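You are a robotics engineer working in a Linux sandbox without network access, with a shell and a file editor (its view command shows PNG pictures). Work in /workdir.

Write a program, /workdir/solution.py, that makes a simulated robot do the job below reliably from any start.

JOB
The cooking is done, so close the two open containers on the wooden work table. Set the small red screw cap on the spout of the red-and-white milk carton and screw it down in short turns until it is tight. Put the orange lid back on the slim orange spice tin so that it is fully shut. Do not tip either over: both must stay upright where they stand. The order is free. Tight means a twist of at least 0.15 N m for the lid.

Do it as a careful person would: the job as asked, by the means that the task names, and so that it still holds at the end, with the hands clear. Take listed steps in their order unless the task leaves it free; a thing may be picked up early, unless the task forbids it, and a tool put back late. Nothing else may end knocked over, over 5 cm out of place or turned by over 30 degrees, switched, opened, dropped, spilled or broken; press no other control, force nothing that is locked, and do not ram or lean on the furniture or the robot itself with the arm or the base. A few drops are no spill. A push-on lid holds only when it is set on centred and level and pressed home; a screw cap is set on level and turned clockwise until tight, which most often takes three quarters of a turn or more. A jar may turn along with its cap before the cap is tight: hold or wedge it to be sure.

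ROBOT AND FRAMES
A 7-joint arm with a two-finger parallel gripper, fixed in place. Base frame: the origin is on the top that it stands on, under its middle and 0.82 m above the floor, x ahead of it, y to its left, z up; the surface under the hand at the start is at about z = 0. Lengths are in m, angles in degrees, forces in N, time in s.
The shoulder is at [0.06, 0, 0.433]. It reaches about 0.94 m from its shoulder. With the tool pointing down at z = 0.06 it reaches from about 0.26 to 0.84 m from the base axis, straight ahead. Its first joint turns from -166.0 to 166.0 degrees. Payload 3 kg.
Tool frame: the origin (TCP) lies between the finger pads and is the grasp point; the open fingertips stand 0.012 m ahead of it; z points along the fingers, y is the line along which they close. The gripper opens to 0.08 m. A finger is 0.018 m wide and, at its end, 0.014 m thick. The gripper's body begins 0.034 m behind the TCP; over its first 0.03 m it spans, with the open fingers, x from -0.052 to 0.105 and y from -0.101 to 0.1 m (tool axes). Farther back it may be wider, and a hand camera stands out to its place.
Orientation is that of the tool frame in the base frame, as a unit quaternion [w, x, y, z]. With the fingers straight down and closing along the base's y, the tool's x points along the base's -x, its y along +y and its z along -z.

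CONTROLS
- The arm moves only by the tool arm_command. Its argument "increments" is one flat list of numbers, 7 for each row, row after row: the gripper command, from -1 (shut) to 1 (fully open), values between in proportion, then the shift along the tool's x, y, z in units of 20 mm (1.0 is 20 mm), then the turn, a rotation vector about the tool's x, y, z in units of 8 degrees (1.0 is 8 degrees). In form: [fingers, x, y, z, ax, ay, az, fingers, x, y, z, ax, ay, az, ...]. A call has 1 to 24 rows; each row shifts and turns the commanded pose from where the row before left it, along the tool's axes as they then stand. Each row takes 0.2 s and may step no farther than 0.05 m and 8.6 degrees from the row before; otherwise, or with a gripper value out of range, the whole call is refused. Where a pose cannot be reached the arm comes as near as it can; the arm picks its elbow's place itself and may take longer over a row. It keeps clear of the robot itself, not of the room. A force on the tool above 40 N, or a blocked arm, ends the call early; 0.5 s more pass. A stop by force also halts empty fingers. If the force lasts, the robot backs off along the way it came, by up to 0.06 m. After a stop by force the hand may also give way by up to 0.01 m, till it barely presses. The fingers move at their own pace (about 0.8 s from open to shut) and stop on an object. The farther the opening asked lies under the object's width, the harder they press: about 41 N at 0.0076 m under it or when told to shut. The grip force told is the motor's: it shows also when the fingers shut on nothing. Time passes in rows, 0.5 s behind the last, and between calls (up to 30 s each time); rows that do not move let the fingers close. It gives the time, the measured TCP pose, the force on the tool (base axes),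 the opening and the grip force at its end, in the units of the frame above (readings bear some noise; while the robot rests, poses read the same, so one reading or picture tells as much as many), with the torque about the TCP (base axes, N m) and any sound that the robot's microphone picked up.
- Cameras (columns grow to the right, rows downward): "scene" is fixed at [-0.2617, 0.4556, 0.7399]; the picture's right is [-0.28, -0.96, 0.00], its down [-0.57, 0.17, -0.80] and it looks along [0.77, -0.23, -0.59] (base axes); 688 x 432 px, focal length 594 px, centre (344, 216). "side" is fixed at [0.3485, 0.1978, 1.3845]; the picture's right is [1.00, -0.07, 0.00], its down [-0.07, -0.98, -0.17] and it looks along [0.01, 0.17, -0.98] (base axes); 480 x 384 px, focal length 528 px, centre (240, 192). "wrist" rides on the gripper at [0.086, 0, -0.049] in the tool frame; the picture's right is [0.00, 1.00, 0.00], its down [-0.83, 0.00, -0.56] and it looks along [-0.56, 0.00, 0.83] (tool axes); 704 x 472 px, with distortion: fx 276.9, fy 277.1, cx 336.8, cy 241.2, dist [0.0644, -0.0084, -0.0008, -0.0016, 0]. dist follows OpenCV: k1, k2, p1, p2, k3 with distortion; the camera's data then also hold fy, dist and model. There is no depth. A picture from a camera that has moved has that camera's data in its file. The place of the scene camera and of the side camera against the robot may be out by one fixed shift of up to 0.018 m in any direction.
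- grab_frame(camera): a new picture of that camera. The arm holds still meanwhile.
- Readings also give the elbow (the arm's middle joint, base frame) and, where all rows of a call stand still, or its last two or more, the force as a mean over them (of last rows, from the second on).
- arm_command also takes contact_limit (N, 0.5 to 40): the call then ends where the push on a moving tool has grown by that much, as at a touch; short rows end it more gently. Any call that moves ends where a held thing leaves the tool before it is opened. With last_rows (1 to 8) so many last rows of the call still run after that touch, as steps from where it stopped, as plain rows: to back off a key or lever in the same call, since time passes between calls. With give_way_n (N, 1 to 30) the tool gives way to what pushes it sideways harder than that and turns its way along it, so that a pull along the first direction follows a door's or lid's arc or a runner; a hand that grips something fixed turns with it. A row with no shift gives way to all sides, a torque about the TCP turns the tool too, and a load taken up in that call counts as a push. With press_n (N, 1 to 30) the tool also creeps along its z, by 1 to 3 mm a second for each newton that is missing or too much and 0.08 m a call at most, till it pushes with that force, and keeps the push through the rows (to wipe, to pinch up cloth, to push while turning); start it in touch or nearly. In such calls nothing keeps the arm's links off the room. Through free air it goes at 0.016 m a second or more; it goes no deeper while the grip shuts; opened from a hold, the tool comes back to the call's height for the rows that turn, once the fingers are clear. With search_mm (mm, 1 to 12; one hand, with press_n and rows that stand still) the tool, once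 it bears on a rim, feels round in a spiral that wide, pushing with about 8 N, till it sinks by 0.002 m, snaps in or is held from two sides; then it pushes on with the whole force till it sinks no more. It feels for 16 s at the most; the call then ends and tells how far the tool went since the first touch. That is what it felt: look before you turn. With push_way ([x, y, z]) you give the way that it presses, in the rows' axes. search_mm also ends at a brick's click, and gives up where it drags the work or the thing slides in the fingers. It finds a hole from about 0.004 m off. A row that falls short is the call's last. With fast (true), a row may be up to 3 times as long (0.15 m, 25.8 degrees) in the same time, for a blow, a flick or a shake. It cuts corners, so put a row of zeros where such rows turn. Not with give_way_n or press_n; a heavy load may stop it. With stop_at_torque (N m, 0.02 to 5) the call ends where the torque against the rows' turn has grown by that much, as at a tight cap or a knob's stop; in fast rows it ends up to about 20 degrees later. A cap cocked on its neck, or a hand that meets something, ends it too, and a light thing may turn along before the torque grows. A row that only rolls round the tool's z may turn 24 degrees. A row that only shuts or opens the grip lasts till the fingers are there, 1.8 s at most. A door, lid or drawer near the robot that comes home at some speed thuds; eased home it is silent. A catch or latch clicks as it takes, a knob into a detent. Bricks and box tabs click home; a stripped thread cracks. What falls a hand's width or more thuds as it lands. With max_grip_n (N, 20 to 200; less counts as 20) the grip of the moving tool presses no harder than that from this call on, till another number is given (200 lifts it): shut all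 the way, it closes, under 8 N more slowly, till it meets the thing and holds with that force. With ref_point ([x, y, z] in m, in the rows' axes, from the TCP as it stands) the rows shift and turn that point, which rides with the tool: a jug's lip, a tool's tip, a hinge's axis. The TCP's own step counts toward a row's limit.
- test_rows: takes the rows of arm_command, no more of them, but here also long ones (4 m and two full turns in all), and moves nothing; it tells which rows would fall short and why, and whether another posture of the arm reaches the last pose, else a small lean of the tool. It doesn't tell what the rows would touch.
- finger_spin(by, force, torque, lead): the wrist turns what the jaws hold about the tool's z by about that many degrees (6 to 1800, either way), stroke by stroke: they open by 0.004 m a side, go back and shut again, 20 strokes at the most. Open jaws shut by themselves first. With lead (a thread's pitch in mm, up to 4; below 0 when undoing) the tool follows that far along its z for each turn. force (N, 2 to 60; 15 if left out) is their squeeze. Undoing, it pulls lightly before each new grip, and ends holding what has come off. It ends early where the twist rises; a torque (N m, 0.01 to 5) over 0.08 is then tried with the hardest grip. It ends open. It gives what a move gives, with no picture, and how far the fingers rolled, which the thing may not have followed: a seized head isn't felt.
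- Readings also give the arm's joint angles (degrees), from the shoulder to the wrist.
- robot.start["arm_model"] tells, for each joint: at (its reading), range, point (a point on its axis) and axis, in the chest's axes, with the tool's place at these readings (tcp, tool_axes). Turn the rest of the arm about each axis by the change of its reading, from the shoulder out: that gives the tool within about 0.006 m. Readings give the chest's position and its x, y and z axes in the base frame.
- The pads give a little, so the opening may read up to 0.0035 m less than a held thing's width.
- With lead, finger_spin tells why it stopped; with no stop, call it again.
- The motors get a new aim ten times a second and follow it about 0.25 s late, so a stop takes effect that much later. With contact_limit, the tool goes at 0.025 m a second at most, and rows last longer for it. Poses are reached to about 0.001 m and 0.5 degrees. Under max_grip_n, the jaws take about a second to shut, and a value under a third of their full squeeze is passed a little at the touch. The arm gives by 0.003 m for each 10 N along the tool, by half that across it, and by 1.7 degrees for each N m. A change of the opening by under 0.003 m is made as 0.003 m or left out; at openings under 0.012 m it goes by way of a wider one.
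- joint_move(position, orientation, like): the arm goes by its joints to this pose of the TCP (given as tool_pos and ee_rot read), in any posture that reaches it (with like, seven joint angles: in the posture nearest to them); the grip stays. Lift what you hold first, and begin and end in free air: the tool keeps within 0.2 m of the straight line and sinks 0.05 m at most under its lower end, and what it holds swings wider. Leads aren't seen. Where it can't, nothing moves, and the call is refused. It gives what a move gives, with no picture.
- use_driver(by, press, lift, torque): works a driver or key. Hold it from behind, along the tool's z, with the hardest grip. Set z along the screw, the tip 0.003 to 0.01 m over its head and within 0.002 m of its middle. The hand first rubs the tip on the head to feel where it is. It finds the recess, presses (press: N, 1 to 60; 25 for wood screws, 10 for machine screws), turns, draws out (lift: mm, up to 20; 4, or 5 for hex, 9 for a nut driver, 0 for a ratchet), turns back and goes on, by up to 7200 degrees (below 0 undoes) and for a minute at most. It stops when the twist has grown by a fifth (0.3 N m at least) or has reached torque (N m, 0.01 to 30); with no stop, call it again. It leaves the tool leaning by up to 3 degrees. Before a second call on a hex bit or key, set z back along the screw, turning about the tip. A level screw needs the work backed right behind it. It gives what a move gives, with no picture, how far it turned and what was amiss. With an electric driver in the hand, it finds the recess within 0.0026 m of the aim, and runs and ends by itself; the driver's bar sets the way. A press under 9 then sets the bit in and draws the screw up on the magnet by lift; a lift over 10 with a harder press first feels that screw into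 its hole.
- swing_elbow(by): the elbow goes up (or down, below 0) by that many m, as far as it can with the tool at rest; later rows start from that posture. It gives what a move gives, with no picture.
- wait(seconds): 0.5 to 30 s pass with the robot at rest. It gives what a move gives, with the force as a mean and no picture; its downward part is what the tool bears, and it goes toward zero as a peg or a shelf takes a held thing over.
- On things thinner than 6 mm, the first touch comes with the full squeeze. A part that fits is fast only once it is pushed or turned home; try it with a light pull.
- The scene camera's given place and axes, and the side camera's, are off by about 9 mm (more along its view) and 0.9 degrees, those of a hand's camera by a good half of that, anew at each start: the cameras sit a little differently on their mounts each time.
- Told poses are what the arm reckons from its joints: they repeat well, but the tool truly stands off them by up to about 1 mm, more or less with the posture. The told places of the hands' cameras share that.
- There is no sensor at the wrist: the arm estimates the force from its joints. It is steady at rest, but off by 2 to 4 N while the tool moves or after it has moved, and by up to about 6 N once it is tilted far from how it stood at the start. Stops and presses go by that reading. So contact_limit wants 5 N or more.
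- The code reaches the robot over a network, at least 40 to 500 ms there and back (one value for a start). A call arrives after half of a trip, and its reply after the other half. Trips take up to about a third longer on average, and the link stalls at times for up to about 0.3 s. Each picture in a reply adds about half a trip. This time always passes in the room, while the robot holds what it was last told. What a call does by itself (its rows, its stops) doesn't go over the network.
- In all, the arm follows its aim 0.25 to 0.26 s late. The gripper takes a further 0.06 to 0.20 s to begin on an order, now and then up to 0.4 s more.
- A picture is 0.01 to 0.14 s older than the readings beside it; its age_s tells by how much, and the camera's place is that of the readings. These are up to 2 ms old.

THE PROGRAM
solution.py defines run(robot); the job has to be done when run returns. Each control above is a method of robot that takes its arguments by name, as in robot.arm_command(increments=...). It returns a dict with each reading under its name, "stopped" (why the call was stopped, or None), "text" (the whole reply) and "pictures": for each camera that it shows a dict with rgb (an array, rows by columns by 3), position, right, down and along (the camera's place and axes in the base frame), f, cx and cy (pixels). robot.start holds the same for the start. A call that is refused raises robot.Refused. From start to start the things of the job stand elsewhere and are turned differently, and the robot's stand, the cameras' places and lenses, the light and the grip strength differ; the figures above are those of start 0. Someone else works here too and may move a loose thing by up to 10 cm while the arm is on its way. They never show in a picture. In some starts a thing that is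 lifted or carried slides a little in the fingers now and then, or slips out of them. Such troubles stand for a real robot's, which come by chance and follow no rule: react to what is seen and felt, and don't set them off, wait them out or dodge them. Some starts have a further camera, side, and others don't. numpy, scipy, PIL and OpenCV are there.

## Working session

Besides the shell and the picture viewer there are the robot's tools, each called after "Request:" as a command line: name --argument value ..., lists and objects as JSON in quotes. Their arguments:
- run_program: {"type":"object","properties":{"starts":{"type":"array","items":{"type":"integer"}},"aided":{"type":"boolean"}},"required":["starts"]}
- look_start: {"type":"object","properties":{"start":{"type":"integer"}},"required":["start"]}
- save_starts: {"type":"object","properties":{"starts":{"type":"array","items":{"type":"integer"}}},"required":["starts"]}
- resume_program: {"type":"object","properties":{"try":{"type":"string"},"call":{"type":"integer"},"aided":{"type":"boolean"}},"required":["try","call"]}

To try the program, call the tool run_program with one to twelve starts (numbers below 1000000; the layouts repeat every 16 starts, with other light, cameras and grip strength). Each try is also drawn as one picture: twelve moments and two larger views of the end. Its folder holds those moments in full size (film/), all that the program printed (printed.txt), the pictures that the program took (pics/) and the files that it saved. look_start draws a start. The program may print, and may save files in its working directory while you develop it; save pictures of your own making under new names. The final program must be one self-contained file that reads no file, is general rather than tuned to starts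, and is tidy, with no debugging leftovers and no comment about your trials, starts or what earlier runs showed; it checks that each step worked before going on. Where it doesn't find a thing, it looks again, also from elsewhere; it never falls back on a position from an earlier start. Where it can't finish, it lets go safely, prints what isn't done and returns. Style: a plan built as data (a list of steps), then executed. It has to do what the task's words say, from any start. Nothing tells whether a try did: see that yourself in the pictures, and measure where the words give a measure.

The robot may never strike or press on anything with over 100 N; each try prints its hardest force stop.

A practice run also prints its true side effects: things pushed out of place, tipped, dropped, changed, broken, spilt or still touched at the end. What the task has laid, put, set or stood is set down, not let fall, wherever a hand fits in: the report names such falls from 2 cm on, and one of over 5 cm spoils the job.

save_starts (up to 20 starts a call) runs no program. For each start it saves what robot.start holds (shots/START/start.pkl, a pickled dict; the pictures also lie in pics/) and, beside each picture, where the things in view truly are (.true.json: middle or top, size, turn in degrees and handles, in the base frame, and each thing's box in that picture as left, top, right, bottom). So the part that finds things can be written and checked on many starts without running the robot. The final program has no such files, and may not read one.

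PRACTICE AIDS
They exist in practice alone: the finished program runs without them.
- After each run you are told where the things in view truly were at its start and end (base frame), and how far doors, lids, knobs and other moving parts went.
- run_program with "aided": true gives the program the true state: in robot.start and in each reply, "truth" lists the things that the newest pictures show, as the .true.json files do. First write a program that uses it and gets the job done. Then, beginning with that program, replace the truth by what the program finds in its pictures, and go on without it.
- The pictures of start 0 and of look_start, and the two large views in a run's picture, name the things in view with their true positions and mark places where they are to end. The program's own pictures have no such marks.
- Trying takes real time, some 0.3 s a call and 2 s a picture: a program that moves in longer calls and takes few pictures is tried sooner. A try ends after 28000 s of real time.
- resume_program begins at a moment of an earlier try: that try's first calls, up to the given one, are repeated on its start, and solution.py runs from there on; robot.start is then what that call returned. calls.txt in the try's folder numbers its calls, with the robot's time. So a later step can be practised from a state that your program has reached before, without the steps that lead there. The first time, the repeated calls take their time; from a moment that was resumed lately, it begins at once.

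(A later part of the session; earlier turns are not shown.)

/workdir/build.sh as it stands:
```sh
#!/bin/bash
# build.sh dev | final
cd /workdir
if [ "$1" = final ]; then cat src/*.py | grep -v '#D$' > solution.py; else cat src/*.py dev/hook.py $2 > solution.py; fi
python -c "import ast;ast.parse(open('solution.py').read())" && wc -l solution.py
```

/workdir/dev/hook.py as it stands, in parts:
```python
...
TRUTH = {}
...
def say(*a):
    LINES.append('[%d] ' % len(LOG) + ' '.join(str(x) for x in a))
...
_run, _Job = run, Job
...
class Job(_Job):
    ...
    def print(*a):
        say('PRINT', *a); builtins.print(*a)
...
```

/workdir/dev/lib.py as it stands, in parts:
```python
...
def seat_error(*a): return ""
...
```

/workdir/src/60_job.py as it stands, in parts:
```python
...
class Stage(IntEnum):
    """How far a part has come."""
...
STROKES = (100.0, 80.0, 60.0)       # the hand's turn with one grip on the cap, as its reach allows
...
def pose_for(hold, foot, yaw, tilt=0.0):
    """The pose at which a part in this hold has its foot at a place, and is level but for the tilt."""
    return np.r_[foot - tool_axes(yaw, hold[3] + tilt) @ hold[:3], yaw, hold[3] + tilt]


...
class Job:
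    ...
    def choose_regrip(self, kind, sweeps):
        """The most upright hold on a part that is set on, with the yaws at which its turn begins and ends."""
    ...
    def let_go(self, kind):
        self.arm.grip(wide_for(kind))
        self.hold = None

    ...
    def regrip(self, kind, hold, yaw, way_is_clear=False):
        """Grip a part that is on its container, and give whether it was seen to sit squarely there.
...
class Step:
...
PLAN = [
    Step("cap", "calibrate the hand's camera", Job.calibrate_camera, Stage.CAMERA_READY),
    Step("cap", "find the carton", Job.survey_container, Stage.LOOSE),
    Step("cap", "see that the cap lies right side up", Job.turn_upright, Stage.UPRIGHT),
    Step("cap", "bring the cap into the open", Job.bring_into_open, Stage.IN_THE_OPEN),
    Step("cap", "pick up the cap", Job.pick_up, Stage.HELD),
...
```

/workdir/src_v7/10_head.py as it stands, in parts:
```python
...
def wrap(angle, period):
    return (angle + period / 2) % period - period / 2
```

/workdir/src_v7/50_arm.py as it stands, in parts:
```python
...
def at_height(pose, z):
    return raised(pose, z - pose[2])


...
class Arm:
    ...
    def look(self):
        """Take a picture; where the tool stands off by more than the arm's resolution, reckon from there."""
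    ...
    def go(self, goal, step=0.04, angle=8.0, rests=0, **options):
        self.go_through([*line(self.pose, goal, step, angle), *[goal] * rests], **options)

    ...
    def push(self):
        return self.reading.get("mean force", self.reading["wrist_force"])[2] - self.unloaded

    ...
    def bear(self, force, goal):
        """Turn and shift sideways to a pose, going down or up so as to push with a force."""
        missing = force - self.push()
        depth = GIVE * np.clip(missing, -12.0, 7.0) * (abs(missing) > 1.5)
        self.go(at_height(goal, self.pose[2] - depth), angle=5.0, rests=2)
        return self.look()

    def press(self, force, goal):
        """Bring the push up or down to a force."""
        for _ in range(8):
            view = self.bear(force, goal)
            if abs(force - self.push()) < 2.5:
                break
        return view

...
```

Request:
run_program --starts '[102,100,98,101,104,106,107,108,109,118]'

```text
start 102: the program ran to its end; ended at 428 s after 348 calls; force stops 0; side effects: none; picture: runs/038_start102/film.png
truly, at the start (base frame, m): milk carton middle [0.316, -0.052, 0.099], turned -6.0 degrees; cinnamon tin middle [0.787, 0.086, 0.054], turned 102.0 degrees; lid middle [0.4, -0.08, 0.006], turned 90.0 degrees; glazed bowl middle [0.4, -0.215, 0.025], turned -87.0 degrees; green-banded coffee cup middle [0.525, -0.236, 0.029], turned 120.0 degrees; cinnamon tin lid middle [0.61, 0.02, 0.007], turned 90.0 degrees; unshelled almond middle [0.267, -0.201, 0.015], turned -176.0 degrees; chocolate box middle [0.71, -0.215, 0.05], turned -172.0 degrees; unshelled almond middle [0.268, -0.233, 0.015], turned 178.0 degrees
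truly, at the end (base frame, m): milk carton middle [0.313, -0.049, 0.099], turned -6.0 degrees; cinnamon tin middle [0.786, 0.087, 0.054], turned 102.0 degrees; cinnamon tin lid middle [0.786, 0.087, 0.103], turned 94.0 degrees; noodle box middle [0.83, -0.225, 0.06], turned 174.0 degrees; chocolate box middle [0.71, -0.215, 0.05], turned -172.0 degrees
truly, parts that move: left table drawer slides from 0 (shut) to 328 (open) mm: 0 at the start, 0 to 0 on the way, 0 at the end
Both containers are closed.

start 100: the program ran to its end; ended at 392 s after 349 calls; force stops 0; side effects: none; picture: runs/038_start100/film.png
truly, at the start (base frame, m): milk carton middle [0.188, 0.256, 0.099], turned -81.0 degrees; cinnamon tin middle [0.298, 0.387, 0.054], turned 115.0 degrees; green-banded coffee cup middle [0.538, 0.204, 0.029], turned 165.0 degrees; glazed bowl middle [0.435, 0.131, 0.025], turned -42.0 degrees; chocolate box middle [0.654, 0.35, 0.05], turned -127.0 degrees; coffee mill wheel middle [0.598, -0.117, 0.183], turned to 0.0 degrees (shut 0.0, open 360.0); lid middle [0.339, 0.226, 0.006], turned 135.0 degrees; unshelled almond middle [0.33, 0.047, 0.015], turned -131.0 degrees
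truly, at the end (base frame, m): milk carton middle [0.189, 0.252, 0.099], turned -81.0 degrees; cinnamon tin middle [0.298, 0.387, 0.054], turned 115.0 degrees; cinnamon tin lid middle [0.298, 0.387, 0.103], turned 140.0 degrees; lid middle [0.189, 0.252, 0.196], turned 145.0 degrees; glazed bowl middle [0.435, 0.131, 0.025], turned -42.0 degrees; green-banded coffee cup middle [0.538, 0.204, 0.029], turned 165.0 degrees; chocolate box middle [0.654, 0.35, 0.05], turned -127.0 degrees; unshelled almond middle [0.33, 0.047, 0.015], turned -131.0 degrees
truly, parts that move: coffee mill wheel turns from 0 (shut) to 360 (open) degrees: 0 at the start, 0 to 0 on the way, 0 at the end; left table drawer slides from 0 (shut) to 328 (open) mm: 0 at the start, 0 to 0 on the way, 0 at the end
Both containers are closed.

start 98: the program ran to its end; ended at 316 s after 330 calls; force stops 0; side effects: none; picture: runs/038_start98/film.png
truly, at the start (base frame, m): milk carton middle [0.506, 0.337, 0.099], turned -120.0 degrees; cinnamon tin middle [0.619, 0.479, 0.054], turned 134.0 degrees; lid middle [0.375, 0.262, 0.006], turned 135.0 degrees
truly, at the end (base frame, m): milk carton middle [0.508, 0.338, 0.099], turned -120.0 degrees; cinnamon tin middle [0.618, 0.479, 0.054], turned 135.0 degrees; cinnamon tin lid middle [0.618, 0.479, 0.103], turned 106.0 degrees; lid middle [0.508, 0.338, 0.196], turned -150.0 degrees; chocolate box middle [0.689, 0.385, 0.05], turned -127.0 degrees; noodle box middle [0.781, 0.463, 0.06], turned -141.0 degrees; green-banded coffee cup middle [0.574, 0.239, 0.029], turned 165.0 degrees; brass weight middle [0.845, 0.301, 0.022], turned -135.0 degrees; brass weight middle [0.813, 0.269, 0.018], turned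 -135.0 degrees; brass weight middle [0.884, 0.339, 0.03], turned -135.0 degrees; brass weight middle [0.788, 0.244, 0.014], turned -135.0 degrees; brass weight middle [0.93, 0.385, 0.038], turned -135.0 degrees; glazed bowl middle [0.47, 0.166, 0.025], turned -42.0 degrees
truly, parts that move: left table drawer slides from 0 (shut) to 328 (open) mm: 0 at the start, 0 to 0 on the way, 0 at the end; coffee mill wheel turns from 0 (shut) to 360 (open) degrees: 0 at the start, 0 to 0 on the way, 0 at the end
Both containers are closed.

start 101: the program ran to its end; ended at 248 s after 287 calls; force stops 0; side effects: none; picture: runs/038_start101/film.png
truly, at the start (base frame, m): milk carton middle [0.197, 0.322, 0.099], turned -152.0 degrees; cinnamon tin middle [0.602, 0.488, 0.054], turned -18.0 degrees; coffee mill wheel middle [0.633, -0.082, 0.183], turned to 0.0 degrees (shut 0.0, open 360.0); glazed bowl middle [0.47, 0.166, 0.025], turned -42.0 degrees; green-banded coffee cup middle [0.574, 0.239, 0.029], turned 165.0 degrees; unshelled almond middle [0.418, 0.034, 0.015], turned -135.0 degrees; unshelled almond middle [0.389, 0.06, 0.015], turned -137.0 degrees; unshelled almond middle [0.366, 0.082, 0.015], turned -131.0 degrees; lid middle [0.375, 0.262, 0.006], turned 135.0 degrees; chocolate box middle [0.689, 0.385, 0.05], turned -127.0 degrees; unshelled almond middle [0.358, 0.024, 0.015], turned -145.0 degrees; unshelled almond middle [0.38, -0.001, 0.015], turned -131.0 degrees; unshelled almond middle [0.331, 0.048, 0.015], turned -131.0 degrees; almond basket middle [0.357, 0.025, 0.015], turned -135.0 degrees; right balance pan middle [0.845, 0.031, 0.112], slid to -0.0 (shut -0.012, open 0.012)
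truly, at the end (base frame, m): milk carton middle [0.198, 0.319, 0.099], turned -151.0 degrees; cinnamon tin middle [0.602, 0.489, 0.054], turned -19.0 degrees; cinnamon tin lid middle [0.602, 0.489, 0.103], turned 124.0 degrees; chocolate box middle [0.689, 0.385, 0.05], turned -127.0 degrees; noodle box middle [0.781, 0.463, 0.06], turned -141.0 degrees; green-banded coffee cup middle [0.574, 0.239, 0.029], turned 165.0 degrees; brass weight middle [0.845, 0.301, 0.022], turned -135.0 degrees; brass weight middle [0.813, 0.269, 0.018], turned -135.0 degrees; brass weight middle [0.788, 0.244, 0.014], turned -135.0 degrees; brass weight middle [0.884, 0.339, 0.03], turned -135.0 degrees; brass weight middle [0.93, 0.385, 0.038], turned -135.0 degrees; glazed bowl middle [0.47, 0.166, 0.025], turned -42.0 degrees; lid middle [0.198, 0.319, 0.196], turned -47.0 degrees
truly, parts that move: coffee mill wheel turns from 0 (shut) to 360 (open) degrees: 0 at the start, 0 to 0 on the way, 0 at the end; right balance pan slides from -12 (shut) to 12 (open) mm: -0 at the start, -0 to -0 on the way, -0 at the end; left table drawer slides from 0 (shut) to 328 (open) mm: 0 at the start, 0 to 0 on the way, 0 at the end
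Both containers are closed.

start 104: the program ran to its end; ended at 283 s after 295 calls; force stops 0; side effects: none; picture: runs/038_start104/film.png
truly, at the start (base frame, m): milk carton middle [0.211, 0.299, 0.099], turned -161.0 degrees; cinnamon tin middle [0.535, 0.544, 0.054], turned 160.0 degrees
truly, at the end (base frame, m): milk carton middle [0.209, 0.3, 0.099], turned -161.0 degrees; cinnamon tin middle [0.535, 0.544, 0.054], turned 160.0 degrees; cinnamon tin lid middle [0.535, 0.544, 0.103], turned 133.0 degrees; chocolate box middle [0.689, 0.385, 0.05], turned -127.0 degrees; noodle box middle [0.781, 0.463, 0.06], turned -141.0 degrees; green-banded coffee cup middle [0.574, 0.239, 0.029], turned 165.0 degrees; lid middle [0.209, 0.3, 0.196], turned 167.0 degrees
Both containers are closed.

start 106: the program ran to its end; ended at 328 s after 312 calls; force stops 0; side effects: none; picture: runs/038_start106/film.png
truly, at the start (base frame, m): milk carton middle [0.334, 0.202, 0.099], turned 4.0 degrees; cinnamon tin middle [0.615, 0.515, 0.054], turned -111.0 degrees; coffee mill wheel middle [0.669, -0.047, 0.183], turned to 0.0 degrees (shut 0.0, open 360.0); almond cracker lever middle [0.563, -0.309, 0.231], turned to -0.0 degrees (shut 0.0, open 80.0); unshelled almond middle [0.416, 0.034, 0.015], turned -131.0 degrees; unshelled almond middle [0.384, -0.001, 0.015], turned -143.0 degrees; unshelled almond middle [0.453, 0.069, 0.015], turned -135.0 degrees; unshelled almond middle [0.393, 0.059, 0.015], turned -145.0 degrees; unshelled almond middle [0.36, 0.026, 0.015], turned -143.0 degrees; unshelled almond middle [0.425, 0.095, 0.015], turned -137.0 degrees; almond basket middle [0.392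, 0.06, 0.015], turned -135.0 degrees
truly, at the end (base frame, m): milk carton middle [0.336, 0.201, 0.099], turned 4.0 degrees; cinnamon tin middle [0.614, 0.514, 0.054], turned -109.0 degrees; cinnamon tin lid middle [0.614, 0.514, 0.103], turned 144.0 degrees; chocolate box middle [0.725, 0.421, 0.05], turned -127.0 degrees; noodle box middle [0.817, 0.499, 0.06], turned -141.0 degrees; green-banded coffee cup middle [0.609, 0.275, 0.029], turned 165.0 degrees; brass weight middle [0.849, 0.304, 0.018], turned -135.0 degrees; brass weight middle [0.88, 0.336, 0.022], turned -135.0 degrees; brass weight middle [0.824, 0.279, 0.014], turned -135.0 degrees; glazed bowl middle [0.506, 0.202, 0.025], turned -42.0 degrees; lid middle [0.336, 0.201, 0.196], turned -148.0 degrees; brass weight middle [0.919, 0.375, 0.03], turned -135.0 degrees
truly, parts that move: coffee mill wheel turns from 0 (shut) to 360 (open) degrees: 0 at the start, 0 to 0 on the way, 0 at the end; almond cracker lever turns from 0 (shut) to 80 (open) degrees: -0 at the start, -0 to -0 on the way, -0 at the end
Both containers are closed.

start 107: the program ran to its end; ended at 328 s after 336 calls; force stops 0; side effects: none; picture: runs/038_start107/film.png
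truly, at the start (base frame, m): milk carton middle [0.385, 0.484, 0.099], turned -102.0 degrees; cinnamon tin middle [0.467, 0.427, 0.054], turned 126.0 degrees; lid middle [0.41, 0.297, 0.006], turned 135.0 degrees; glazed bowl middle [0.506, 0.202, 0.025], turned -42.0 degrees; green-banded coffee cup middle [0.609, 0.275, 0.029], turned 165.0 degrees; unshelled almond middle [0.401, 0.117, 0.015], turned -131.0 degrees; unshelled almond middle [0.425, 0.095, 0.015], turned -137.0 degrees; unshelled almond middle [0.367, 0.083, 0.015], turned -131.0 degrees; unshelled almond middle [0.453, 0.069, 0.015], turned -135.0 degrees; unshelled almond middle [0.393, 0.059, 0.015], turned -145.0 degrees; cinnamon tin lid middle [0.488, 0.516, 0.007], turned 135.0 degrees; almond basket middle [0.392, 0.06, 0.015], turned -135.0 degrees
truly, at the end (base frame, m): milk carton middle [0.385, 0.483, 0.099], turned -103.0 degrees; cinnamon tin middle [0.465, 0.426, 0.054], turned 126.0 degrees; lid middle [0.385, 0.483, 0.196], turned -120.0 degrees; cinnamon tin lid middle [0.465, 0.426, 0.103], turned 44.0 degrees; green-banded coffee cup middle [0.609, 0.275, 0.029], turned 165.0 degrees; glazed bowl middle [0.506, 0.201, 0.025], turned -42.0 degrees; chocolate box middle [0.725, 0.421, 0.05], turned -127.0 degrees; unshelled almond middle [0.401, 0.117, 0.015], turned -131.0 degrees; noodle box middle [0.817, 0.499, 0.06], turned -141.0 degrees; left table drawer middle [0.499, 0.398, -0.13], slid to 0.0 (shut 0.0, open 0.328); unshelled almond middle [0.425, 0.095, 0.015], turned -137.0 degrees
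truly, parts that move: left table drawer slides from 0 (shut) to 328 (open) mm: 0 at the start, 0 to 0 on the way, 0 at the end
Both containers are closed.

start 108: the program ran to its end; ended at 327 s after 336 calls; force stops 0; side effects: none; picture: runs/038_start108/film.png
truly, at the start (base frame, m): milk carton middle [0.372, 0.416, 0.099], turned 138.0 degrees; cinnamon tin middle [0.504, 0.651, 0.054], turned -53.0 degrees; lid middle [0.41, 0.297, 0.006], turned 135.0 degrees; cinnamon tin lid middle [0.488, 0.516, 0.007], turned 135.0 degrees; glazed bowl middle [0.506, 0.202, 0.025], turned -42.0 degrees
truly, at the end (base frame, m): milk carton middle [0.367, 0.414, 0.099], turned 138.0 degrees; cinnamon tin middle [0.505, 0.652, 0.054], turned -52.0 degrees; cinnamon tin lid middle [0.505, 0.652, 0.103], turned -154.0 degrees; lid middle [0.367, 0.414, 0.196], turned -145.0 degrees; chocolate box middle [0.725, 0.421, 0.05], turned -127.0 degrees; noodle box middle [0.817, 0.499, 0.06], turned -141.0 degrees
Both containers are closed.

start 109: the program ran to its end; ended at 283 s after 299 calls; force stops 0; side effects: none; picture: runs/038_start109/film.png
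truly, at the start (base frame, m): milk carton middle [0.314, 0.373, 0.099], turned -85.0 degrees; cinnamon tin middle [0.458, 0.432, 0.054], turned 161.0 degrees; lid middle [0.41, 0.297, 0.006], turned 135.0 degrees; cinnamon tin lid middle [0.488, 0.516, 0.007], turned 135.0 degrees; glazed bowl middle [0.506, 0.202, 0.025], turned -42.0 degrees
truly, at the end (base frame, m): milk carton middle [0.311, 0.373, 0.099], turned -85.0 degrees; cinnamon tin middle [0.457, 0.432, 0.054], turned 161.0 degrees; lid middle [0.311, 0.373, 0.196], turned -28.0 degrees; cinnamon tin lid middle [0.457, 0.432, 0.103], turned -24.0 degrees; green-banded coffee cup middle [0.609, 0.275, 0.029], turned 165.0 degrees; glazed bowl middle [0.506, 0.202, 0.025], turned -42.0 degrees; chocolate box middle [0.725, 0.421, 0.05], turned -127.0 degrees; unshelled almond middle [0.401, 0.117, 0.015], turned -131.0 degrees; left table drawer middle [0.499, 0.398, -0.13], slid to 0.0 (shut 0.0, open 0.328); noodle box middle [0.817, 0.499, 0.06], turned -141.0 degrees; unshelled almond middle [0.425, 0.095, 0.015], turned -137.0 degrees
truly, parts that move: left table drawer slides from 0 (shut) to 328 (open) mm: 0 at the start, 0 to 0 on the way, 0 at the end
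Both containers are closed.

start 118: the program ran to its end; ended at 462 s after 348 calls; force stops 0; side effects: none; picture: runs/038_start118/film.png
truly, at the start (base frame, m): milk carton middle [0.316, -0.052, 0.099], turned -6.0 degrees; cinnamon tin middle [0.787, 0.086, 0.054], turned 102.0 degrees; coffee mill wheel middle [0.34, -0.506, 0.183], turned to 0.0 degrees (shut 0.0, open 360.0); glazed bowl middle [0.4, -0.215, 0.025], turned -87.0 degrees; unshelled almond middle [0.269, -0.272, 0.015], turned -180.0 degrees; unshelled almond middle [0.268, -0.233, 0.015], turned 178.0 degrees; green-banded coffee cup middle [0.525, -0.236, 0.029], turned 120.0 degrees; unshelled almond middle [0.267, -0.201, 0.015], turned -176.0 degrees; unshelled almond middle [0.218, -0.27, 0.015], turned -176.0 degrees; unshelled almond middle [0.22, -0.236, 0.015], turned 170.0 degrees; almond basket middle [0.22, -0.235, 0.015], turned 180.0 degrees; unshelled almond middle [0.218, -0.201, 0.015], turned -176.0 degrees; unshelled almond middle [0.171, -0.272, 0.015], turned 172.0 degrees; right balance pan middle [0.57, -0.575, 0.112], slid to -0.0 (shut -0.012, open 0.012); unshelled almond middle [0.173, -0.236, 0.015], turned 172.0 degrees; unshelled almond middle [0.174, -0.2, 0.015], turned -171.0 degrees
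truly, at the end (base frame, m): milk carton middle [0.315, -0.05, 0.099], turned -6.0 degrees; cinnamon tin middle [0.786, 0.086, 0.054], turned 102.0 degrees; cinnamon tin lid middle [0.786, 0.086, 0.103], turned 94.0 degrees; noodle box middle [0.83, -0.225, 0.06], turned 174.0 degrees; chocolate box middle [0.71, -0.215, 0.05], turned -172.0 degrees
truly, parts that move: coffee mill wheel turns from 0 (shut) to 360 (open) degrees: 0 at the start, 0 to 0 on the way, 0 at the end; right balance pan slides from -12 (shut) to 12 (open) mm: -0 at the start, -0 to -0 on the way, -0 at the end
Both containers are closed.
```

```bash
cd /workdir && python - <<'E'
import glob,re,numpy as np
for d in sorted(glob.glob('runs/03[78]_*')):
    L=open(d+'/dbg.txt').read().split('\n'); free=[];al=[];last=None;turned=0;under=[]
    for l in L:
        m=re.match(r'\[\d+\] +heading (\S+) (\S+) tool \[.*\] (\S+) (\S+)',l)
        if m: last=(float(m.group(3)),float(m.group(4)),float(m.group(2)))
        m=re.search(r'step (\S+) followed (\S+) along (\d)',l)
        if m:
            s,f,a=float(m.group(1)),float(m.group(2)),int(m.group(3)); turned+=s-f
            (al if a else free if abs(f)<1.5 else []).append(last)
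        m=re.search(r'underside (\S+)',l)
        if m: under.append(float(m.group(1)))
    free,al=np.array(free),np.array(al)
    cap=[u for u in under if u>0.15]; lid=[u for u in under if u<0.15]
    print(d[5:],'cap turned %4.0f'%turned,'free Tz %.2f'%free[:,1].mean(),'sliding Tz %.2f (n=%d) push %.1f'%(al[:,1].mean(),len(al),al[:,0].mean()),'min agr %.2f'%min(free[:,2].min(),al[:,2].min()),'cap z',cap[0],cap[-1],'lid z',lid[-1],'snap',sum('snap' in l for l in L if 'HEARD' in l))
E
```

```text
037_start80 cap turned  285 free Tz -0.02 sliding Tz 0.23 (n=7) push 21.5 min agr 0.59 cap z 0.1928 0.1898 lid z 0.0955 snap 1
037_start81 cap turned  277 free Tz 0.04 sliding Tz 0.20 (n=5) push 21.6 min agr 0.52 cap z 0.193 0.19 lid z 0.0955 snap 1
037_start83 cap turned  261 free Tz -0.11 sliding Tz 0.06 (n=3) push 22.1 min agr 0.54 cap z 0.1931 0.1901 lid z 0.0952 snap 1
037_start86 cap turned  274 free Tz 0.05 sliding Tz 0.16 (n=8) push 23.4 min agr 0.44 cap z 0.1929 0.1904 lid z 0.0948 snap 1
037_start87 cap turned  272 free Tz 0.20 sliding Tz 0.34 (n=4) push 21.2 min agr 0.55 cap z 0.1931 0.1901 lid z 0.0943 snap 1
037_start89 cap turned  275 free Tz -0.05 sliding Tz 0.12 (n=5) push 22.3 min agr 0.40 cap z 0.1929 0.1899 lid z 0.097 snap 1
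037_start94 cap turned  275 free Tz 0.09 sliding Tz 0.22 (n=5) push 21.6 min agr 0.51 cap z 0.1928 0.19 lid z 0.095 snap 1
037_start95 cap turned  268 free Tz -0.08 sliding Tz 0.12 (n=6) push 22.2 min agr 0.51 cap z 0.1933 0.1901 lid z 0.0953 snap 1
038_start100 cap turned  284 free Tz 0.04 sliding Tz 0.21 (n=5) push 23.6 min agr 0.61 cap z 0.193 0.1902 lid z 0.0953 snap 1
038_start101 cap turned  288 free Tz 0.05 sliding Tz 0.26 (n=3) push 21.3 min agr 0.53 cap z 0.1929 0.19 lid z 0.0936 snap 1
038_start102 cap turned  271 free Tz 0.04 sliding Tz 0.23 (n=5) push 21.8 min agr 0.48 cap z 0.193 0.1902 lid z 0.0938 snap 1
038_start104 cap turned  288 free Tz 0.11 sliding Tz 0.31 (n=9) push 22.1 min agr 0.55 cap z 0.1929 0.1901 lid z 0.0943 snap 1
038_start106 cap turned  278 free Tz -0.06 sliding Tz 0.21 (n=6) push 22.5 min agr 0.54 cap z 0.193 0.1899 lid z 0.0949 snap 1
038_start107 cap turned  275 free Tz 0.01 sliding Tz 0.16 (n=6) push 21.4 min agr 0.60 cap z 0.1929 0.1901 lid z 0.0957 snap 1
038_start108 cap turned  278 free Tz 0.01 sliding Tz 0.20 (n=6) push 22.5 min agr 0.56 cap z 0.1931 0.1902 lid z 0.0961 snap 1
038_start109 cap turned  252 free Tz -0.02 sliding Tz 0.13 (n=3) push 22.8 min agr 0.57 cap z 0.193 0.1911 lid z 0.0949 snap 1
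038_start118 cap turned  270 free Tz 0.01 sliding Tz 0.20 (n=5) push 22.7 min agr 0.46 cap z 0.193 0.1902 lid z 0.0954 snap 1
038_start98 cap turned  272 free Tz -0.04 sliding Tz 0.07 (n=5) push 21.8 min agr 0.58 cap z 0.1928 0.19 lid z 0.095 snap 1
```

```bash
cd /workdir && cat > dev/x_torque.py <<'E'

# practice only: after the cap is screwed down, measure the twist at which the carton slides, by push
_check = _Job.check_closed
def experiment(self, kind):
    arm = self.arm
    hold, first, last = self.choose_regrip(kind, STROKES)
    say('EXP start', seat_error(kind))
    for force in (4, 12, 18, 23, 23, 29):
        self.regrip(kind, hold, first, way_is_clear=True)
        foot, yaw = self.table.feet['carton'], first
        arm.press(force, pose_for(hold, foot, yaw))
        rows = []
        for k in range(7):
            yaw -= 7
            arm.bear(force, pose_for(hold, foot, yaw))
            rows.append((arm.push(), arm.reading['torque'][2], TRUTH['milk carton']['yaw'], wrap(TRUTH['lid']['yaw'] - TRUTH['milk carton']['yaw'], 360), arm.seen[2]))
        rows = np.array(rows)
        arm.press(1.0, pose_for(hold, foot, yaw))
        back = []
        for k in range(7):
            yaw += 7
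            arm.go(at_height(pose_for(hold, foot, yaw), arm.pose[2]), angle=5.0, rests=2)
            back.append(arm.reading['torque'][2])
        arm.look()
        say('EXP', force, 'push', rows[:, 0].round(1), 'Tz', rows[:, 1], 'mean %.3f' % rows[1:, 1].mean(), 'carton', rows[:, 2], 'rel', rows[:, 3], 'z', rows[-1, 4].round(4), 'back Tz %.3f' % np.mean(back[1:]), seat_error(kind))
        self.let_go(kind)
        self.table.feet['carton'] = np.array(TRUTH['milk carton']['centre']) * [1, 1, 0]
    _check(self, kind)
PLAN[:] = PLAN[:8] + [Step('cap', 'experiment', experiment, Stage.CHECKED)]
E
./build.sh dev dev/x_torque.py
```

```text
1577 solution.py
```

Request:
run_program --starts '[2,13,3]' --aided true

```text
start 2: the program ran to its end; ended at 577 s after 520 calls; force stops 0; side effects: none; picture: runs/039_start2/film.png
truly, at the start (base frame, m): milk carton middle [0.506, 0.337, 0.099], turned -120.0 degrees; cinnamon tin middle [0.619, 0.479, 0.054], turned 134.0 degrees; glazed bowl middle [0.47, 0.166, 0.025], turned -42.0 degrees; lid middle [0.375, 0.262, 0.006], turned 135.0 degrees; green-banded coffee cup middle [0.574, 0.239, 0.029], turned 165.0 degrees; unshelled almond middle [0.366, 0.082, 0.015], turned -131.0 degrees; unshelled almond middle [0.389, 0.06, 0.015], turned -137.0 degrees; unshelled almond middle [0.418, 0.034, 0.015], turned -135.0 degrees; unshelled almond middle [0.331, 0.048, 0.015], turned -131.0 degrees; unshelled almond middle [0.358, 0.024, 0.015], turned -145.0 degrees; almond basket middle [0.357, 0.025, 0.015], turned -135.0 degrees; coffee mill wheel middle [0.633, -0.082, 0.183], turned to 0.0 degrees (shut 0.0, open 360.0); unshelled almond middle [0.38, -0.001, 0.015], turned -131.0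 degrees; unshelled almond middle [0.299, 0.017, 0.015], turned -126.0 degrees; unshelled almond middle [0.325, -0.009, 0.015], turned -143.0 degrees; cinnamon tin lid middle [0.453, 0.481, 0.007], turned 135.0 degrees
truly, at the end (base frame, m): milk carton middle [0.506, 0.335, 0.099], turned -110.0 degrees; cinnamon tin middle [0.619, 0.479, 0.054], turned 134.0 degrees; lid middle [0.506, 0.335, 0.196], turned -61.0 degrees; green-banded coffee cup middle [0.574, 0.239, 0.029], turned 165.0 degrees; chocolate box middle [0.689, 0.385, 0.05], turned -127.0 degrees; glazed bowl middle [0.47, 0.166, 0.025], turned -42.0 degrees; cinnamon tin lid middle [0.453, 0.481, 0.007], turned 135.0 degrees; noodle box middle [0.781, 0.463, 0.06], turned -141.0 degrees; unshelled almond middle [0.366, 0.082, 0.015], turned -131.0 degrees; unshelled almond middle [0.389, 0.06, 0.015], turned -137.0 degrees; brass weight middle [0.788, 0.244, 0.014], turned -135.0 degrees; unshelled almond middle [0.418, 0.034, 0.015], turned -135.0 degrees; brass weight middle [0.813, 0.269, 0.018], turned -135.0 degrees; unshelled almond middle [0.331, 0.048, 0.015], turned -131.0 degrees; brass weight middle [0.845, 0.301, 0.022], turned -135.0 degrees; unshelled almond middle [0.358, 0.024, 0.015], turned -145.0 degrees
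truly, parts that move: coffee mill wheel turns from 0 (shut) to 360 (open) degrees: 0 at the start, 0 to 0 on the way, 0 at the end
Both containers are closed.

start 13: the program ran to its end; ended at 443 s after 531 calls; force stops 0; side effects: none; picture: runs/039_start13/film.png
truly, at the start (base frame, m): milk carton middle [0.314, 0.373, 0.099], turned -85.0 degrees; cinnamon tin middle [0.458, 0.432, 0.054], turned 161.0 degrees; coffee mill wheel middle [0.669, -0.047, 0.183], turned to 0.0 degrees (shut 0.0, open 360.0); glazed bowl middle [0.506, 0.202, 0.025], turned -42.0 degrees; unshelled almond middle [0.425, 0.095, 0.015], turned -137.0 degrees; unshelled almond middle [0.453, 0.069, 0.015], turned -135.0 degrees; unshelled almond middle [0.401, 0.117, 0.015], turned -131.0 degrees; unshelled almond middle [0.393, 0.059, 0.015], turned -145.0 degrees; unshelled almond middle [0.416, 0.034, 0.015], turned -131.0 degrees; unshelled almond middle [0.367, 0.083, 0.015], turned -131.0 degrees; almond basket middle [0.392, 0.06, 0.015], turned -135.0 degrees; green-banded coffee cup middle [0.609, 0.275, 0.029], turned 165.0 degrees; unshelled almond middle [0.36, 0.026, 0.015], turned -143.0 degrees; unshelled almond middle [0.335, 0.052, 0.015], turned -126.0 degrees; unshelled almond middle [0.384, -0.001, 0.015], turned -143.0 degrees; lid middle [0.41, 0.297, 0.006], turned 135.0 degrees
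truly, at the end (base frame, m): milk carton middle [0.313, 0.366, 0.099], turned -85.0 degrees; cinnamon tin middle [0.458, 0.432, 0.054], turned 161.0 degrees; lid middle [0.313, 0.366, 0.196], turned -156.0 degrees; cinnamon tin lid middle [0.488, 0.516, 0.007], turned 135.0 degrees; glazed bowl middle [0.506, 0.202, 0.025], turned -42.0 degrees; unshelled almond middle [0.401, 0.117, 0.015], turned -131.0 degrees; unshelled almond middle [0.367, 0.083, 0.015], turned -131.0 degrees; unshelled almond middle [0.425, 0.095, 0.015], turned -137.0 degrees; green-banded coffee cup middle [0.609, 0.275, 0.029], turned 165.0 degrees; unshelled almond middle [0.335, 0.052, 0.015], turned -126.0 degrees; unshelled almond middle [0.393, 0.059, 0.015], turned -145.0 degrees; almond basket middle [0.392, 0.06, 0.015], turned -135.0 degrees; unshelled almond middle [0.453, 0.069, 0.015], turned -135.0 degrees; unshelled almond middle [0.36, 0.026, 0.015], turned -143.0 degrees; unshelled almond middle [0.416, 0.034, 0.015], turned -131.0 degrees
truly, parts that move: coffee mill wheel turns from 0 (shut) to 360 (open) degrees: 0 at the start, 0 to 0 on the way, 0 at the end; left table drawer slides from 0 (shut) to 328 (open) mm: 0 at the start, 0 to 0 on the way, 0 at the end
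Both containers are closed.

start 3: the program ran to its end; ended at 523 s after 541 calls; force stops 0; side effects: none; picture: runs/039_start3/film.png
truly, at the start (base frame, m): milk carton middle [0.583, 0.389, 0.099], turned 117.0 degrees; cinnamon tin middle [0.498, 0.348, 0.054], turned -32.0 degrees
truly, at the end (base frame, m): milk carton middle [0.58, 0.386, 0.099], turned 125.0 degrees; cinnamon tin middle [0.498, 0.348, 0.054], turned -32.0 degrees; lid middle [0.58, 0.386, 0.196], turned -149.0 degrees; chocolate box middle [0.654, 0.35, 0.05], turned -127.0 degrees; noodle box middle [0.746, 0.428, 0.06], turned -141.0 degrees; green-banded coffee cup middle [0.538, 0.204, 0.029], turned 165.0 degrees; cinnamon tin lid middle [0.417, 0.445, 0.007], turned 135.0 degrees; brass weight middle [0.778, 0.233, 0.018], turned -135.0 degrees; brass weight middle [0.753, 0.209, 0.014], turned -135.0 degrees; glazed bowl middle [0.435, 0.131, 0.025], turned -42.0 degrees; brass weight middle [0.894, 0.35, 0.038], turned -135.0 degrees
truly, parts that move: left table drawer slides from 0 (shut) to 328 (open) mm: 0 at the start, 0 to 0 on the way, 0 at the end
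Both containers are closed.
```

```bash
cd /workdir && for d in runs/039_*; do echo == $d; grep -E "EXP|HEARD|grip 0" $d/dbg.txt | cut -c1-330 | tail -14; done
```

```text
== runs/039_start13
[241]    regrip 0.0 100.0 125.25166233276514 0.02
[241] EXP start part [0.31, 0.374, 0.196] tilt 0 cont [0.31, 0.374] yaw -86.0 tilt 0 rel -70.0
[251]    grip 0.0262 43.1
[279] EXP 4 push [2.5 3.1 1.2 4.1 3.7 4.6 6.3] Tz [ 0.04  0.07  0.07 -0.02 -0.01  0.13  0.09] mean 0.055 carton [ -93. -100. -107. -114. -120. -127. -134.] rel [-70. -71. -70. -70. -71. -71. -71.] z 0.2067 back Tz -0.063 part [0.31, 0.374, 0.196] tilt 1 cont [0.31, 0.372] yaw -87.0 tilt 1 rel -70.0
[286]    grip 0.026 43.0
[318] EXP 12 push [10.4  8.6 12.3 11.8 12.1 12.7 12.2] Tz [0.11 0.21 0.09 0.18 0.15 0.   0.08] mean 0.118 carton [ -93. -101. -107. -114. -120. -127. -134.] rel [-71. -70. -71. -71. -71. -71. -70.] z 0.2071 back Tz -0.002 part [0.312, 0.369, 0.196] tilt 0 cont [0.312, 0.369] yaw -86.0 tilt 0 rel -70.0
[325]    grip 0.0262 43.4
[361] EXP 18 push [15.5 14.4 17.4 17.6 16.6 16.8 17.2] Tz [0.02 0.05 0.07 0.17 0.15 0.14 0.29] mean 0.145 carton [ -93.  -99. -106. -112. -120. -127. -133.] rel [-70. -71. -71. -71. -71. -71. -71.] z 0.2064 back Tz -0.047 part [0.312, 0.369, 0.196] tilt 1 cont [0.312, 0.369] yaw -85.0 tilt 0 rel -71.0
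[370]    grip 0.0262 43.8
[414] EXP 23 push [20.5 21.2 22.6 24.3 23.2 20.  23.4] Tz [ 0.15  0.28  0.24  0.18  0.22 -0.06  0.09] mean 0.158 carton [ -91.  -98. -105. -112. -119. -126. -133.] rel [-71. -71. -71. -71. -71. -71. -71.] z 0.2069 back Tz -0.023 part [0.311, 0.37, 0.196] tilt 1 cont [0.312, 0.368] yaw -84.0 tilt 1 rel -70.0
[421]    grip 0.026 43.1
[465] EXP 23 push [19.8 22.4 22.9 22.2 21.  21.2 25.6] Tz [-0.01  0.29  0.21  0.11  0.08  0.15  0.14] mean 0.163 carton [ -90.  -97. -104. -111. -118. -125. -132.] rel [-71. -71. -71. -71. -71. -71. -71.] z 0.2062 back Tz -0.042 part [0.312, 0.366, 0.196] tilt 1 cont [0.313, 0.366] yaw -84.0 tilt 0 rel -70.0
[472]    grip 0.026 43.0
[518] EXP 29 push [28.7 25.4 27.7 28.3 27.1 27.6 28.2] Tz [ 0.35  0.04  0.11 -0.01  0.03 -0.01 -0.04] mean 0.020 carton [ -90.  -97. -105. -112. -118. -125. -132.] rel [-71. -71. -71. -71. -71. -71. -71.] z 0.2065 back Tz -0.023 part [0.313, 0.366, 0.196] tilt 0 cont [0.313, 0.366] yaw -85.0 tilt 0 rel -71.0
== runs/039_start2
[226]    regrip 0.0 100.0 108.91824613399402 0.02
[226] EXP start part [0.505, 0.34, 0.196] tilt 0 cont [0.505, 0.339] yaw -120.0 tilt 0 rel 48.0
[232]    grip 0.0262 32.8
[258] EXP 4 push [3.5 5.3 5.2 4.9 6.2 4.4 3.7] Tz [ 0.07 -0.01 -0.03 -0.03 -0.05 -0.04  0.02] mean -0.023 carton [-127. -134. -141. -148. -155. -162. -168.] rel [49. 48. 49. 48. 48. 49. 48.] z 0.2065 back Tz -0.070 part [0.504, 0.338, 0.196] tilt 0 cont [0.504, 0.338] yaw -120.0 tilt 0 rel 49.0
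[265]    grip 0.0262 33.1
[299] EXP 12 push [ 9.8 10.7 12.4 11.9 12.9 12.7 12. ] Tz [-0.1   0.08  0.05  0.1   0.06  0.09  0.08] mean 0.077 carton [-125. -132. -140. -146. -154. -161. -168.] rel [48. 48. 49. 48. 49. 49. 48.] z 0.2072 back Tz -0.143 part [0.504, 0.338, 0.196] tilt 1 cont [0.504, 0.338] yaw -118.0 tilt 0 rel 48.0
[306]    grip 0.0262 32.8
[344] EXP 18 push [16.6 15.7 16.6 18.  20.4 18.  15.9] Tz [ 0.1  -0.04 -0.06 -0.14  0.09 -0.1   0.02] mean -0.038 carton [-125. -132. -139. -146. -154. -162. -168.] rel [48. 48. 48. 48. 48. 49. 48.] z 0.2078 back Tz -0.097 part [0.504, 0.339, 0.196] tilt 1 cont [0.505, 0.338] yaw -120.0 tilt 1 rel 49.0
[351]    grip 0.0262 32.9
[397] EXP 23 push [20.2 21.2 23.  21.5 22.8 24.  23.7] Tz [0.11 0.17 0.12 0.26 0.26 0.02 0.16] mean 0.165 carton [-125. -131. -137. -143. -150. -157. -164.] rel [48. 48. 48. 48. 48. 48. 48.] z 0.2067 back Tz -0.145 part [0.507, 0.337, 0.196] tilt 1 cont [0.507, 0.337] yaw -115.0 tilt 0 rel 49.0
[404]    grip 0.0262 32.7
[448] EXP 23 push [17.8 18.8 22.3 24.5 21.8 22.9 22.4] Tz [0.03 0.23 0.12 0.21 0.31 0.16 0.3 ] mean 0.222 carton [-121. -127. -133. -139. -146. -152. -159.] rel [48. 48. 48. 48. 48. 48. 48.] z 0.2063 back Tz -0.170 part [0.506, 0.337, 0.196] tilt 0 cont [0.506, 0.337] yaw -111.0 tilt 0 rel 48.0
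[457]    grip 0.0262 33.2
[507] EXP 29 push [26.4 25.1 28.8 29.6 28.6 26.5 29. ] Tz [ 0.28  0.24  0.06  0.04  0.08 -0.14 -0.04] mean 0.040 carton [-117. -123. -130. -136. -143. -150. -157.] rel [48. 48. 48. 48. 48. 48. 48.] z 0.2059 back Tz -0.098 part [0.505, 0.336, 0.196] tilt 0 cont [0.506, 0.336] yaw -110.0 tilt 0 rel 49.0
== runs/039_start3
[235]    regrip 0.0 100.0 108.67137578767463 0.02
[235] EXP start part [0.582, 0.388, 0.196] tilt 0 cont [0.582, 0.388] yaw 117.0 tilt 0 rel 86.0
[243]    grip 0.0263 32.1
[271] EXP 4 push [3.  4.  2.4 5.  4.8 6.2 3.8] Tz [0.12 0.12 0.01 0.19 0.19 0.06 0.07] mean 0.107 carton [111. 104.  97.  91.  84.  77.  70.] rel [86. 86. 86. 86. 86. 86. 86.] z 0.2067 back Tz -0.047 part [0.582, 0.388, 0.196] tilt 0 cont [0.582, 0.388] yaw 119.0 tilt 0 rel 86.0
[278]    grip 0.0263 31.9
[312] EXP 12 push [ 9.6  9.9 13.  10.8 13.  12.  11.6] Tz [0.08 0.03 0.08 0.1  0.04 0.27 0.1 ] mean 0.103 carton [113. 106.  99.  92.  85.  79.  73.] rel [86. 85. 86. 86. 86. 86. 86.] z 0.2066 back Tz -0.095 part [0.583, 0.386, 0.196] tilt 0 cont [0.583, 0.386] yaw 122.0 tilt 0 rel 86.0
[319]    grip 0.0263 31.8
[359] EXP 18 push [14.5 15.5 17.1 17.1 16.8 17.4 14.8] Tz [0.07 0.06 0.3  0.29 0.27 0.17 0.18] mean 0.212 carton [116. 109. 103.  96.  89.  82.  75.] rel [86. 86. 85. 86. 86. 86. 86.] z 0.2067 back Tz -0.113 part [0.583, 0.385, 0.196] tilt 0 cont [0.582, 0.385] yaw 122.0 tilt 0 rel 86.0
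[370]    grip 0.0263 32.2
[416] EXP 23 push [19.9 20.9 22.2 21.9 22.5 21.2 23.1] Tz [0.14 0.23 0.25 0.27 0.25 0.1  0.43] mean 0.255 carton [117. 110. 104.  97.  91.  84.  77.] rel [86. 86. 85. 86. 85. 85. 86.] z 0.2066 back Tz -0.100 part [0.582, 0.386, 0.196] tilt 0 cont [0.582, 0.386] yaw 125.0 tilt 0 rel 86.0
[423]    grip 0.0259 31.9
[471] EXP 23 push [19.7 20.9 21.5 22.7 21.2 20.9 23.6] Tz [ 0.15  0.06  0.28  0.09  0.09  0.03 -0.01] mean 0.090 carton [118. 111. 103.  96.  89.  82.  75.] rel [85. 86. 86. 86. 86. 86. 86.] z 0.2077 back Tz -0.020 part [0.581, 0.387, 0.196] tilt 0 cont [0.581, 0.387] yaw 125.0 tilt 0 rel 86.0
[478]    grip 0.0263 31.8
[528] EXP 29 push [25.3 26.3 27.5 28.  28.2 25.4 27.2] Tz [0.35 0.25 0.15 0.14 0.06 0.   0.02] mean 0.103 carton [118. 112. 105.  99.  92.  85.  78.] rel [86. 85. 86. 86. 86. 86. 86.] z 0.2066 back Tz -0.113 part [0.579, 0.387, 0.196] tilt 0 cont [0.58, 0.387] yaw 125.0 tilt 0 rel 86.0
```

```bash
cd /workdir && ls -la dev | head -80; ls runs | awk -F_ '{print $1}' | uniq -c | tr '\n' ' '; grep -il "torque" dev/* 2>/dev/null
```

```text
total 260
drwxr-xr-x  2 agent agent 4096 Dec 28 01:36 .
drwxr-xr-x 15 agent agent 4096 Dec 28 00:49 ..
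-rw-r--r--  1 agent agent 2310 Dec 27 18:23 base.py
-rw-r--r--  1 agent agent 2421 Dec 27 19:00 base2.py
-rw-r--r--  1 agent agent  995 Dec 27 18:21 e1.py
-rw-r--r--  1 agent agent  568 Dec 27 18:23 e2.py
-rw-r--r--  1 agent agent 1081 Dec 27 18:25 e3.py
-rw-r--r--  1 agent agent 1935 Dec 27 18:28 e4.py
-rw-r--r--  1 agent agent 1395 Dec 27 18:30 e5.py
-rw-r--r--  1 agent agent  723 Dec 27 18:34 e6.py
-rw-r--r--  1 agent agent 1280 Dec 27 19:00 e7.py
-rw-r--r--  1 agent agent 1208 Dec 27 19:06 e8.py
-rw-r--r--  1 agent agent 1256 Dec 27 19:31 e9.py
-rw-r--r--  1 agent agent 1107 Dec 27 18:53 handview.py
-rw-r--r--  1 agent agent 3903 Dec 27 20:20 hook.py
-rw-r--r--  1 agent agent 1950 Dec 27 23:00 lib.py
-rw-r--r--  1 agent agent 1169 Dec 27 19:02 rep.py
-rw-r--r--  1 agent agent  999 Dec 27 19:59 res.py
-rw-r--r--  1 agent agent 1902 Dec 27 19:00 stats.py
-rwxr-xr-x  1 agent agent  274 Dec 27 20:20 sum.sh
-rw-r--r--  1 agent agent  931 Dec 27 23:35 t_15.py
-rw-r--r--  1 agent agent 1033 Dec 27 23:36 t_15b.py
-rw-r--r--  1 agent agent  664 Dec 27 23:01 t_32.py
-rw-r--r--  1 agent agent  586 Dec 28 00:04 t_40.py
-rw-r--r--  1 agent agent  523 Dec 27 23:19 t_49.py
-rw-r--r--  1 agent agent 1072 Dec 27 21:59 t_agree.py
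-rw-r--r--  1 agent agent  601 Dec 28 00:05 t_bare.py
-rw-r--r--  1 agent agent  921 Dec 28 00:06 t_bare2.py
-rw-r--r--  1 agent agent 1406 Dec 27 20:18 t_cap.py
-rw-r--r--  1 agent agent 1324 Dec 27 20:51 t_clut.py
-rw-r--r--  1 agent agent 1580 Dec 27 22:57 t_col.py
-rw-r--r--  1 agent agent 2545 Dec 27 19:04 t_dims.py
-rw-r--r--  1 agent agent 1780 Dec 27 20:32 t_edge.py
-rw-r--r--  1 agent agent 2455 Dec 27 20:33 t_edge2.py
-rw-r--r--  1 agent agent 4214 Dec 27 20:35 t_edge3.py
-rw-r--r--  1 agent agent  755 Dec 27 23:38 t_fl.py
-rw-r--r--  1 agent agent 1050 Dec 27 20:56 t_grasp.py
-rw-r--r--  1 agent agent  634 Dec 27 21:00 t_h2.py
-rw-r--r--  1 agent agent 1913 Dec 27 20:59 t_hold.py
-rw-r--r--  1 agent agent 1088 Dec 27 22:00 t_hollow.py
-rw-r--r--  1 agent agent 1984 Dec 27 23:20 t_ik.py
-rw-r--r--  1 agent agent  444 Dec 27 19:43 t_ik2.py
-rw-r--r--  1 agent agent 1516 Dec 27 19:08 t_kin.py
-rw-r--r--  1 agent agent  615 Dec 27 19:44 t_lay.py
-rw-r--r--  1 agent agent  899 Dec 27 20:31 t_lidfit.py
-rw-r--r--  1 agent agent  810 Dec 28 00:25 t_ov.py
-rw-r--r--  1 agent agent 1347 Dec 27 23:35 t_place.py
-rw-r--r--  1 agent agent  670 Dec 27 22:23 t_ring.py
-rw-r--r--  1 agent agent  680 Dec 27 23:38 t_roll.py
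-rw-r--r--  1 agent agent 1378 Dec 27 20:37 t_room.py
-rw-r--r--  1 agent agent  934 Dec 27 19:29 t_settle.py
-rw-r--r--  1 agent agent 1253 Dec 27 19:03 t_spot.py
-rw-r--r--  1 agent agent 4065 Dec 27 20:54 t_stereo.py
-rw-r--r--  1 agent agent  940 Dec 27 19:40 t_top.py
-rw-r--r--  1 agent agent  839 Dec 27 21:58 t_wood.py
-rw-r--r--  1 agent agent  808 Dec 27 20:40 x_corner.py
-rw-r--r--  1 agent agent 1586 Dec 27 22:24 x_drop.py
-rw-r--r--  1 agent agent 1724 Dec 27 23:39 x_drop2.py
-rw-r--r--  1 agent agent  684 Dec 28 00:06 x_drop3.py
-rw-r--r--  1 agent agent  721 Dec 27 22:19 x_flip.py
-rw-r--r--  1 agent agent  883 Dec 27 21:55 x_lean.py
-rw-r--r--  1 agent agent  400 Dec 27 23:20 x_post.py
-rw-r--r--  1 agent agent 1542 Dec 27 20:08 x_seat.py
-rw-r--r--  1 agent agent 1516 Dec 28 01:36 x_torque.py
      1 002       1 003       1 004       1 005       1 006       1 007       1 010       1 011       1 012       1 013       1 014       1 015       2 016       1 017       1 018       1 019       4 020       1 021       1 022       4 023       6 024      12 025       1 026       2 027       3 028      12 029      12 030       1 031       3 032       8 033       6 034       6 035       6 036       8 037      10 038       3 039 dev/base2.py
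dev/e2.py
dev/e3.py
dev/e4.py
dev/e5.py
dev/e9.py
dev/x_corner.py
dev/x_lean.py
dev/x_torque.py
```

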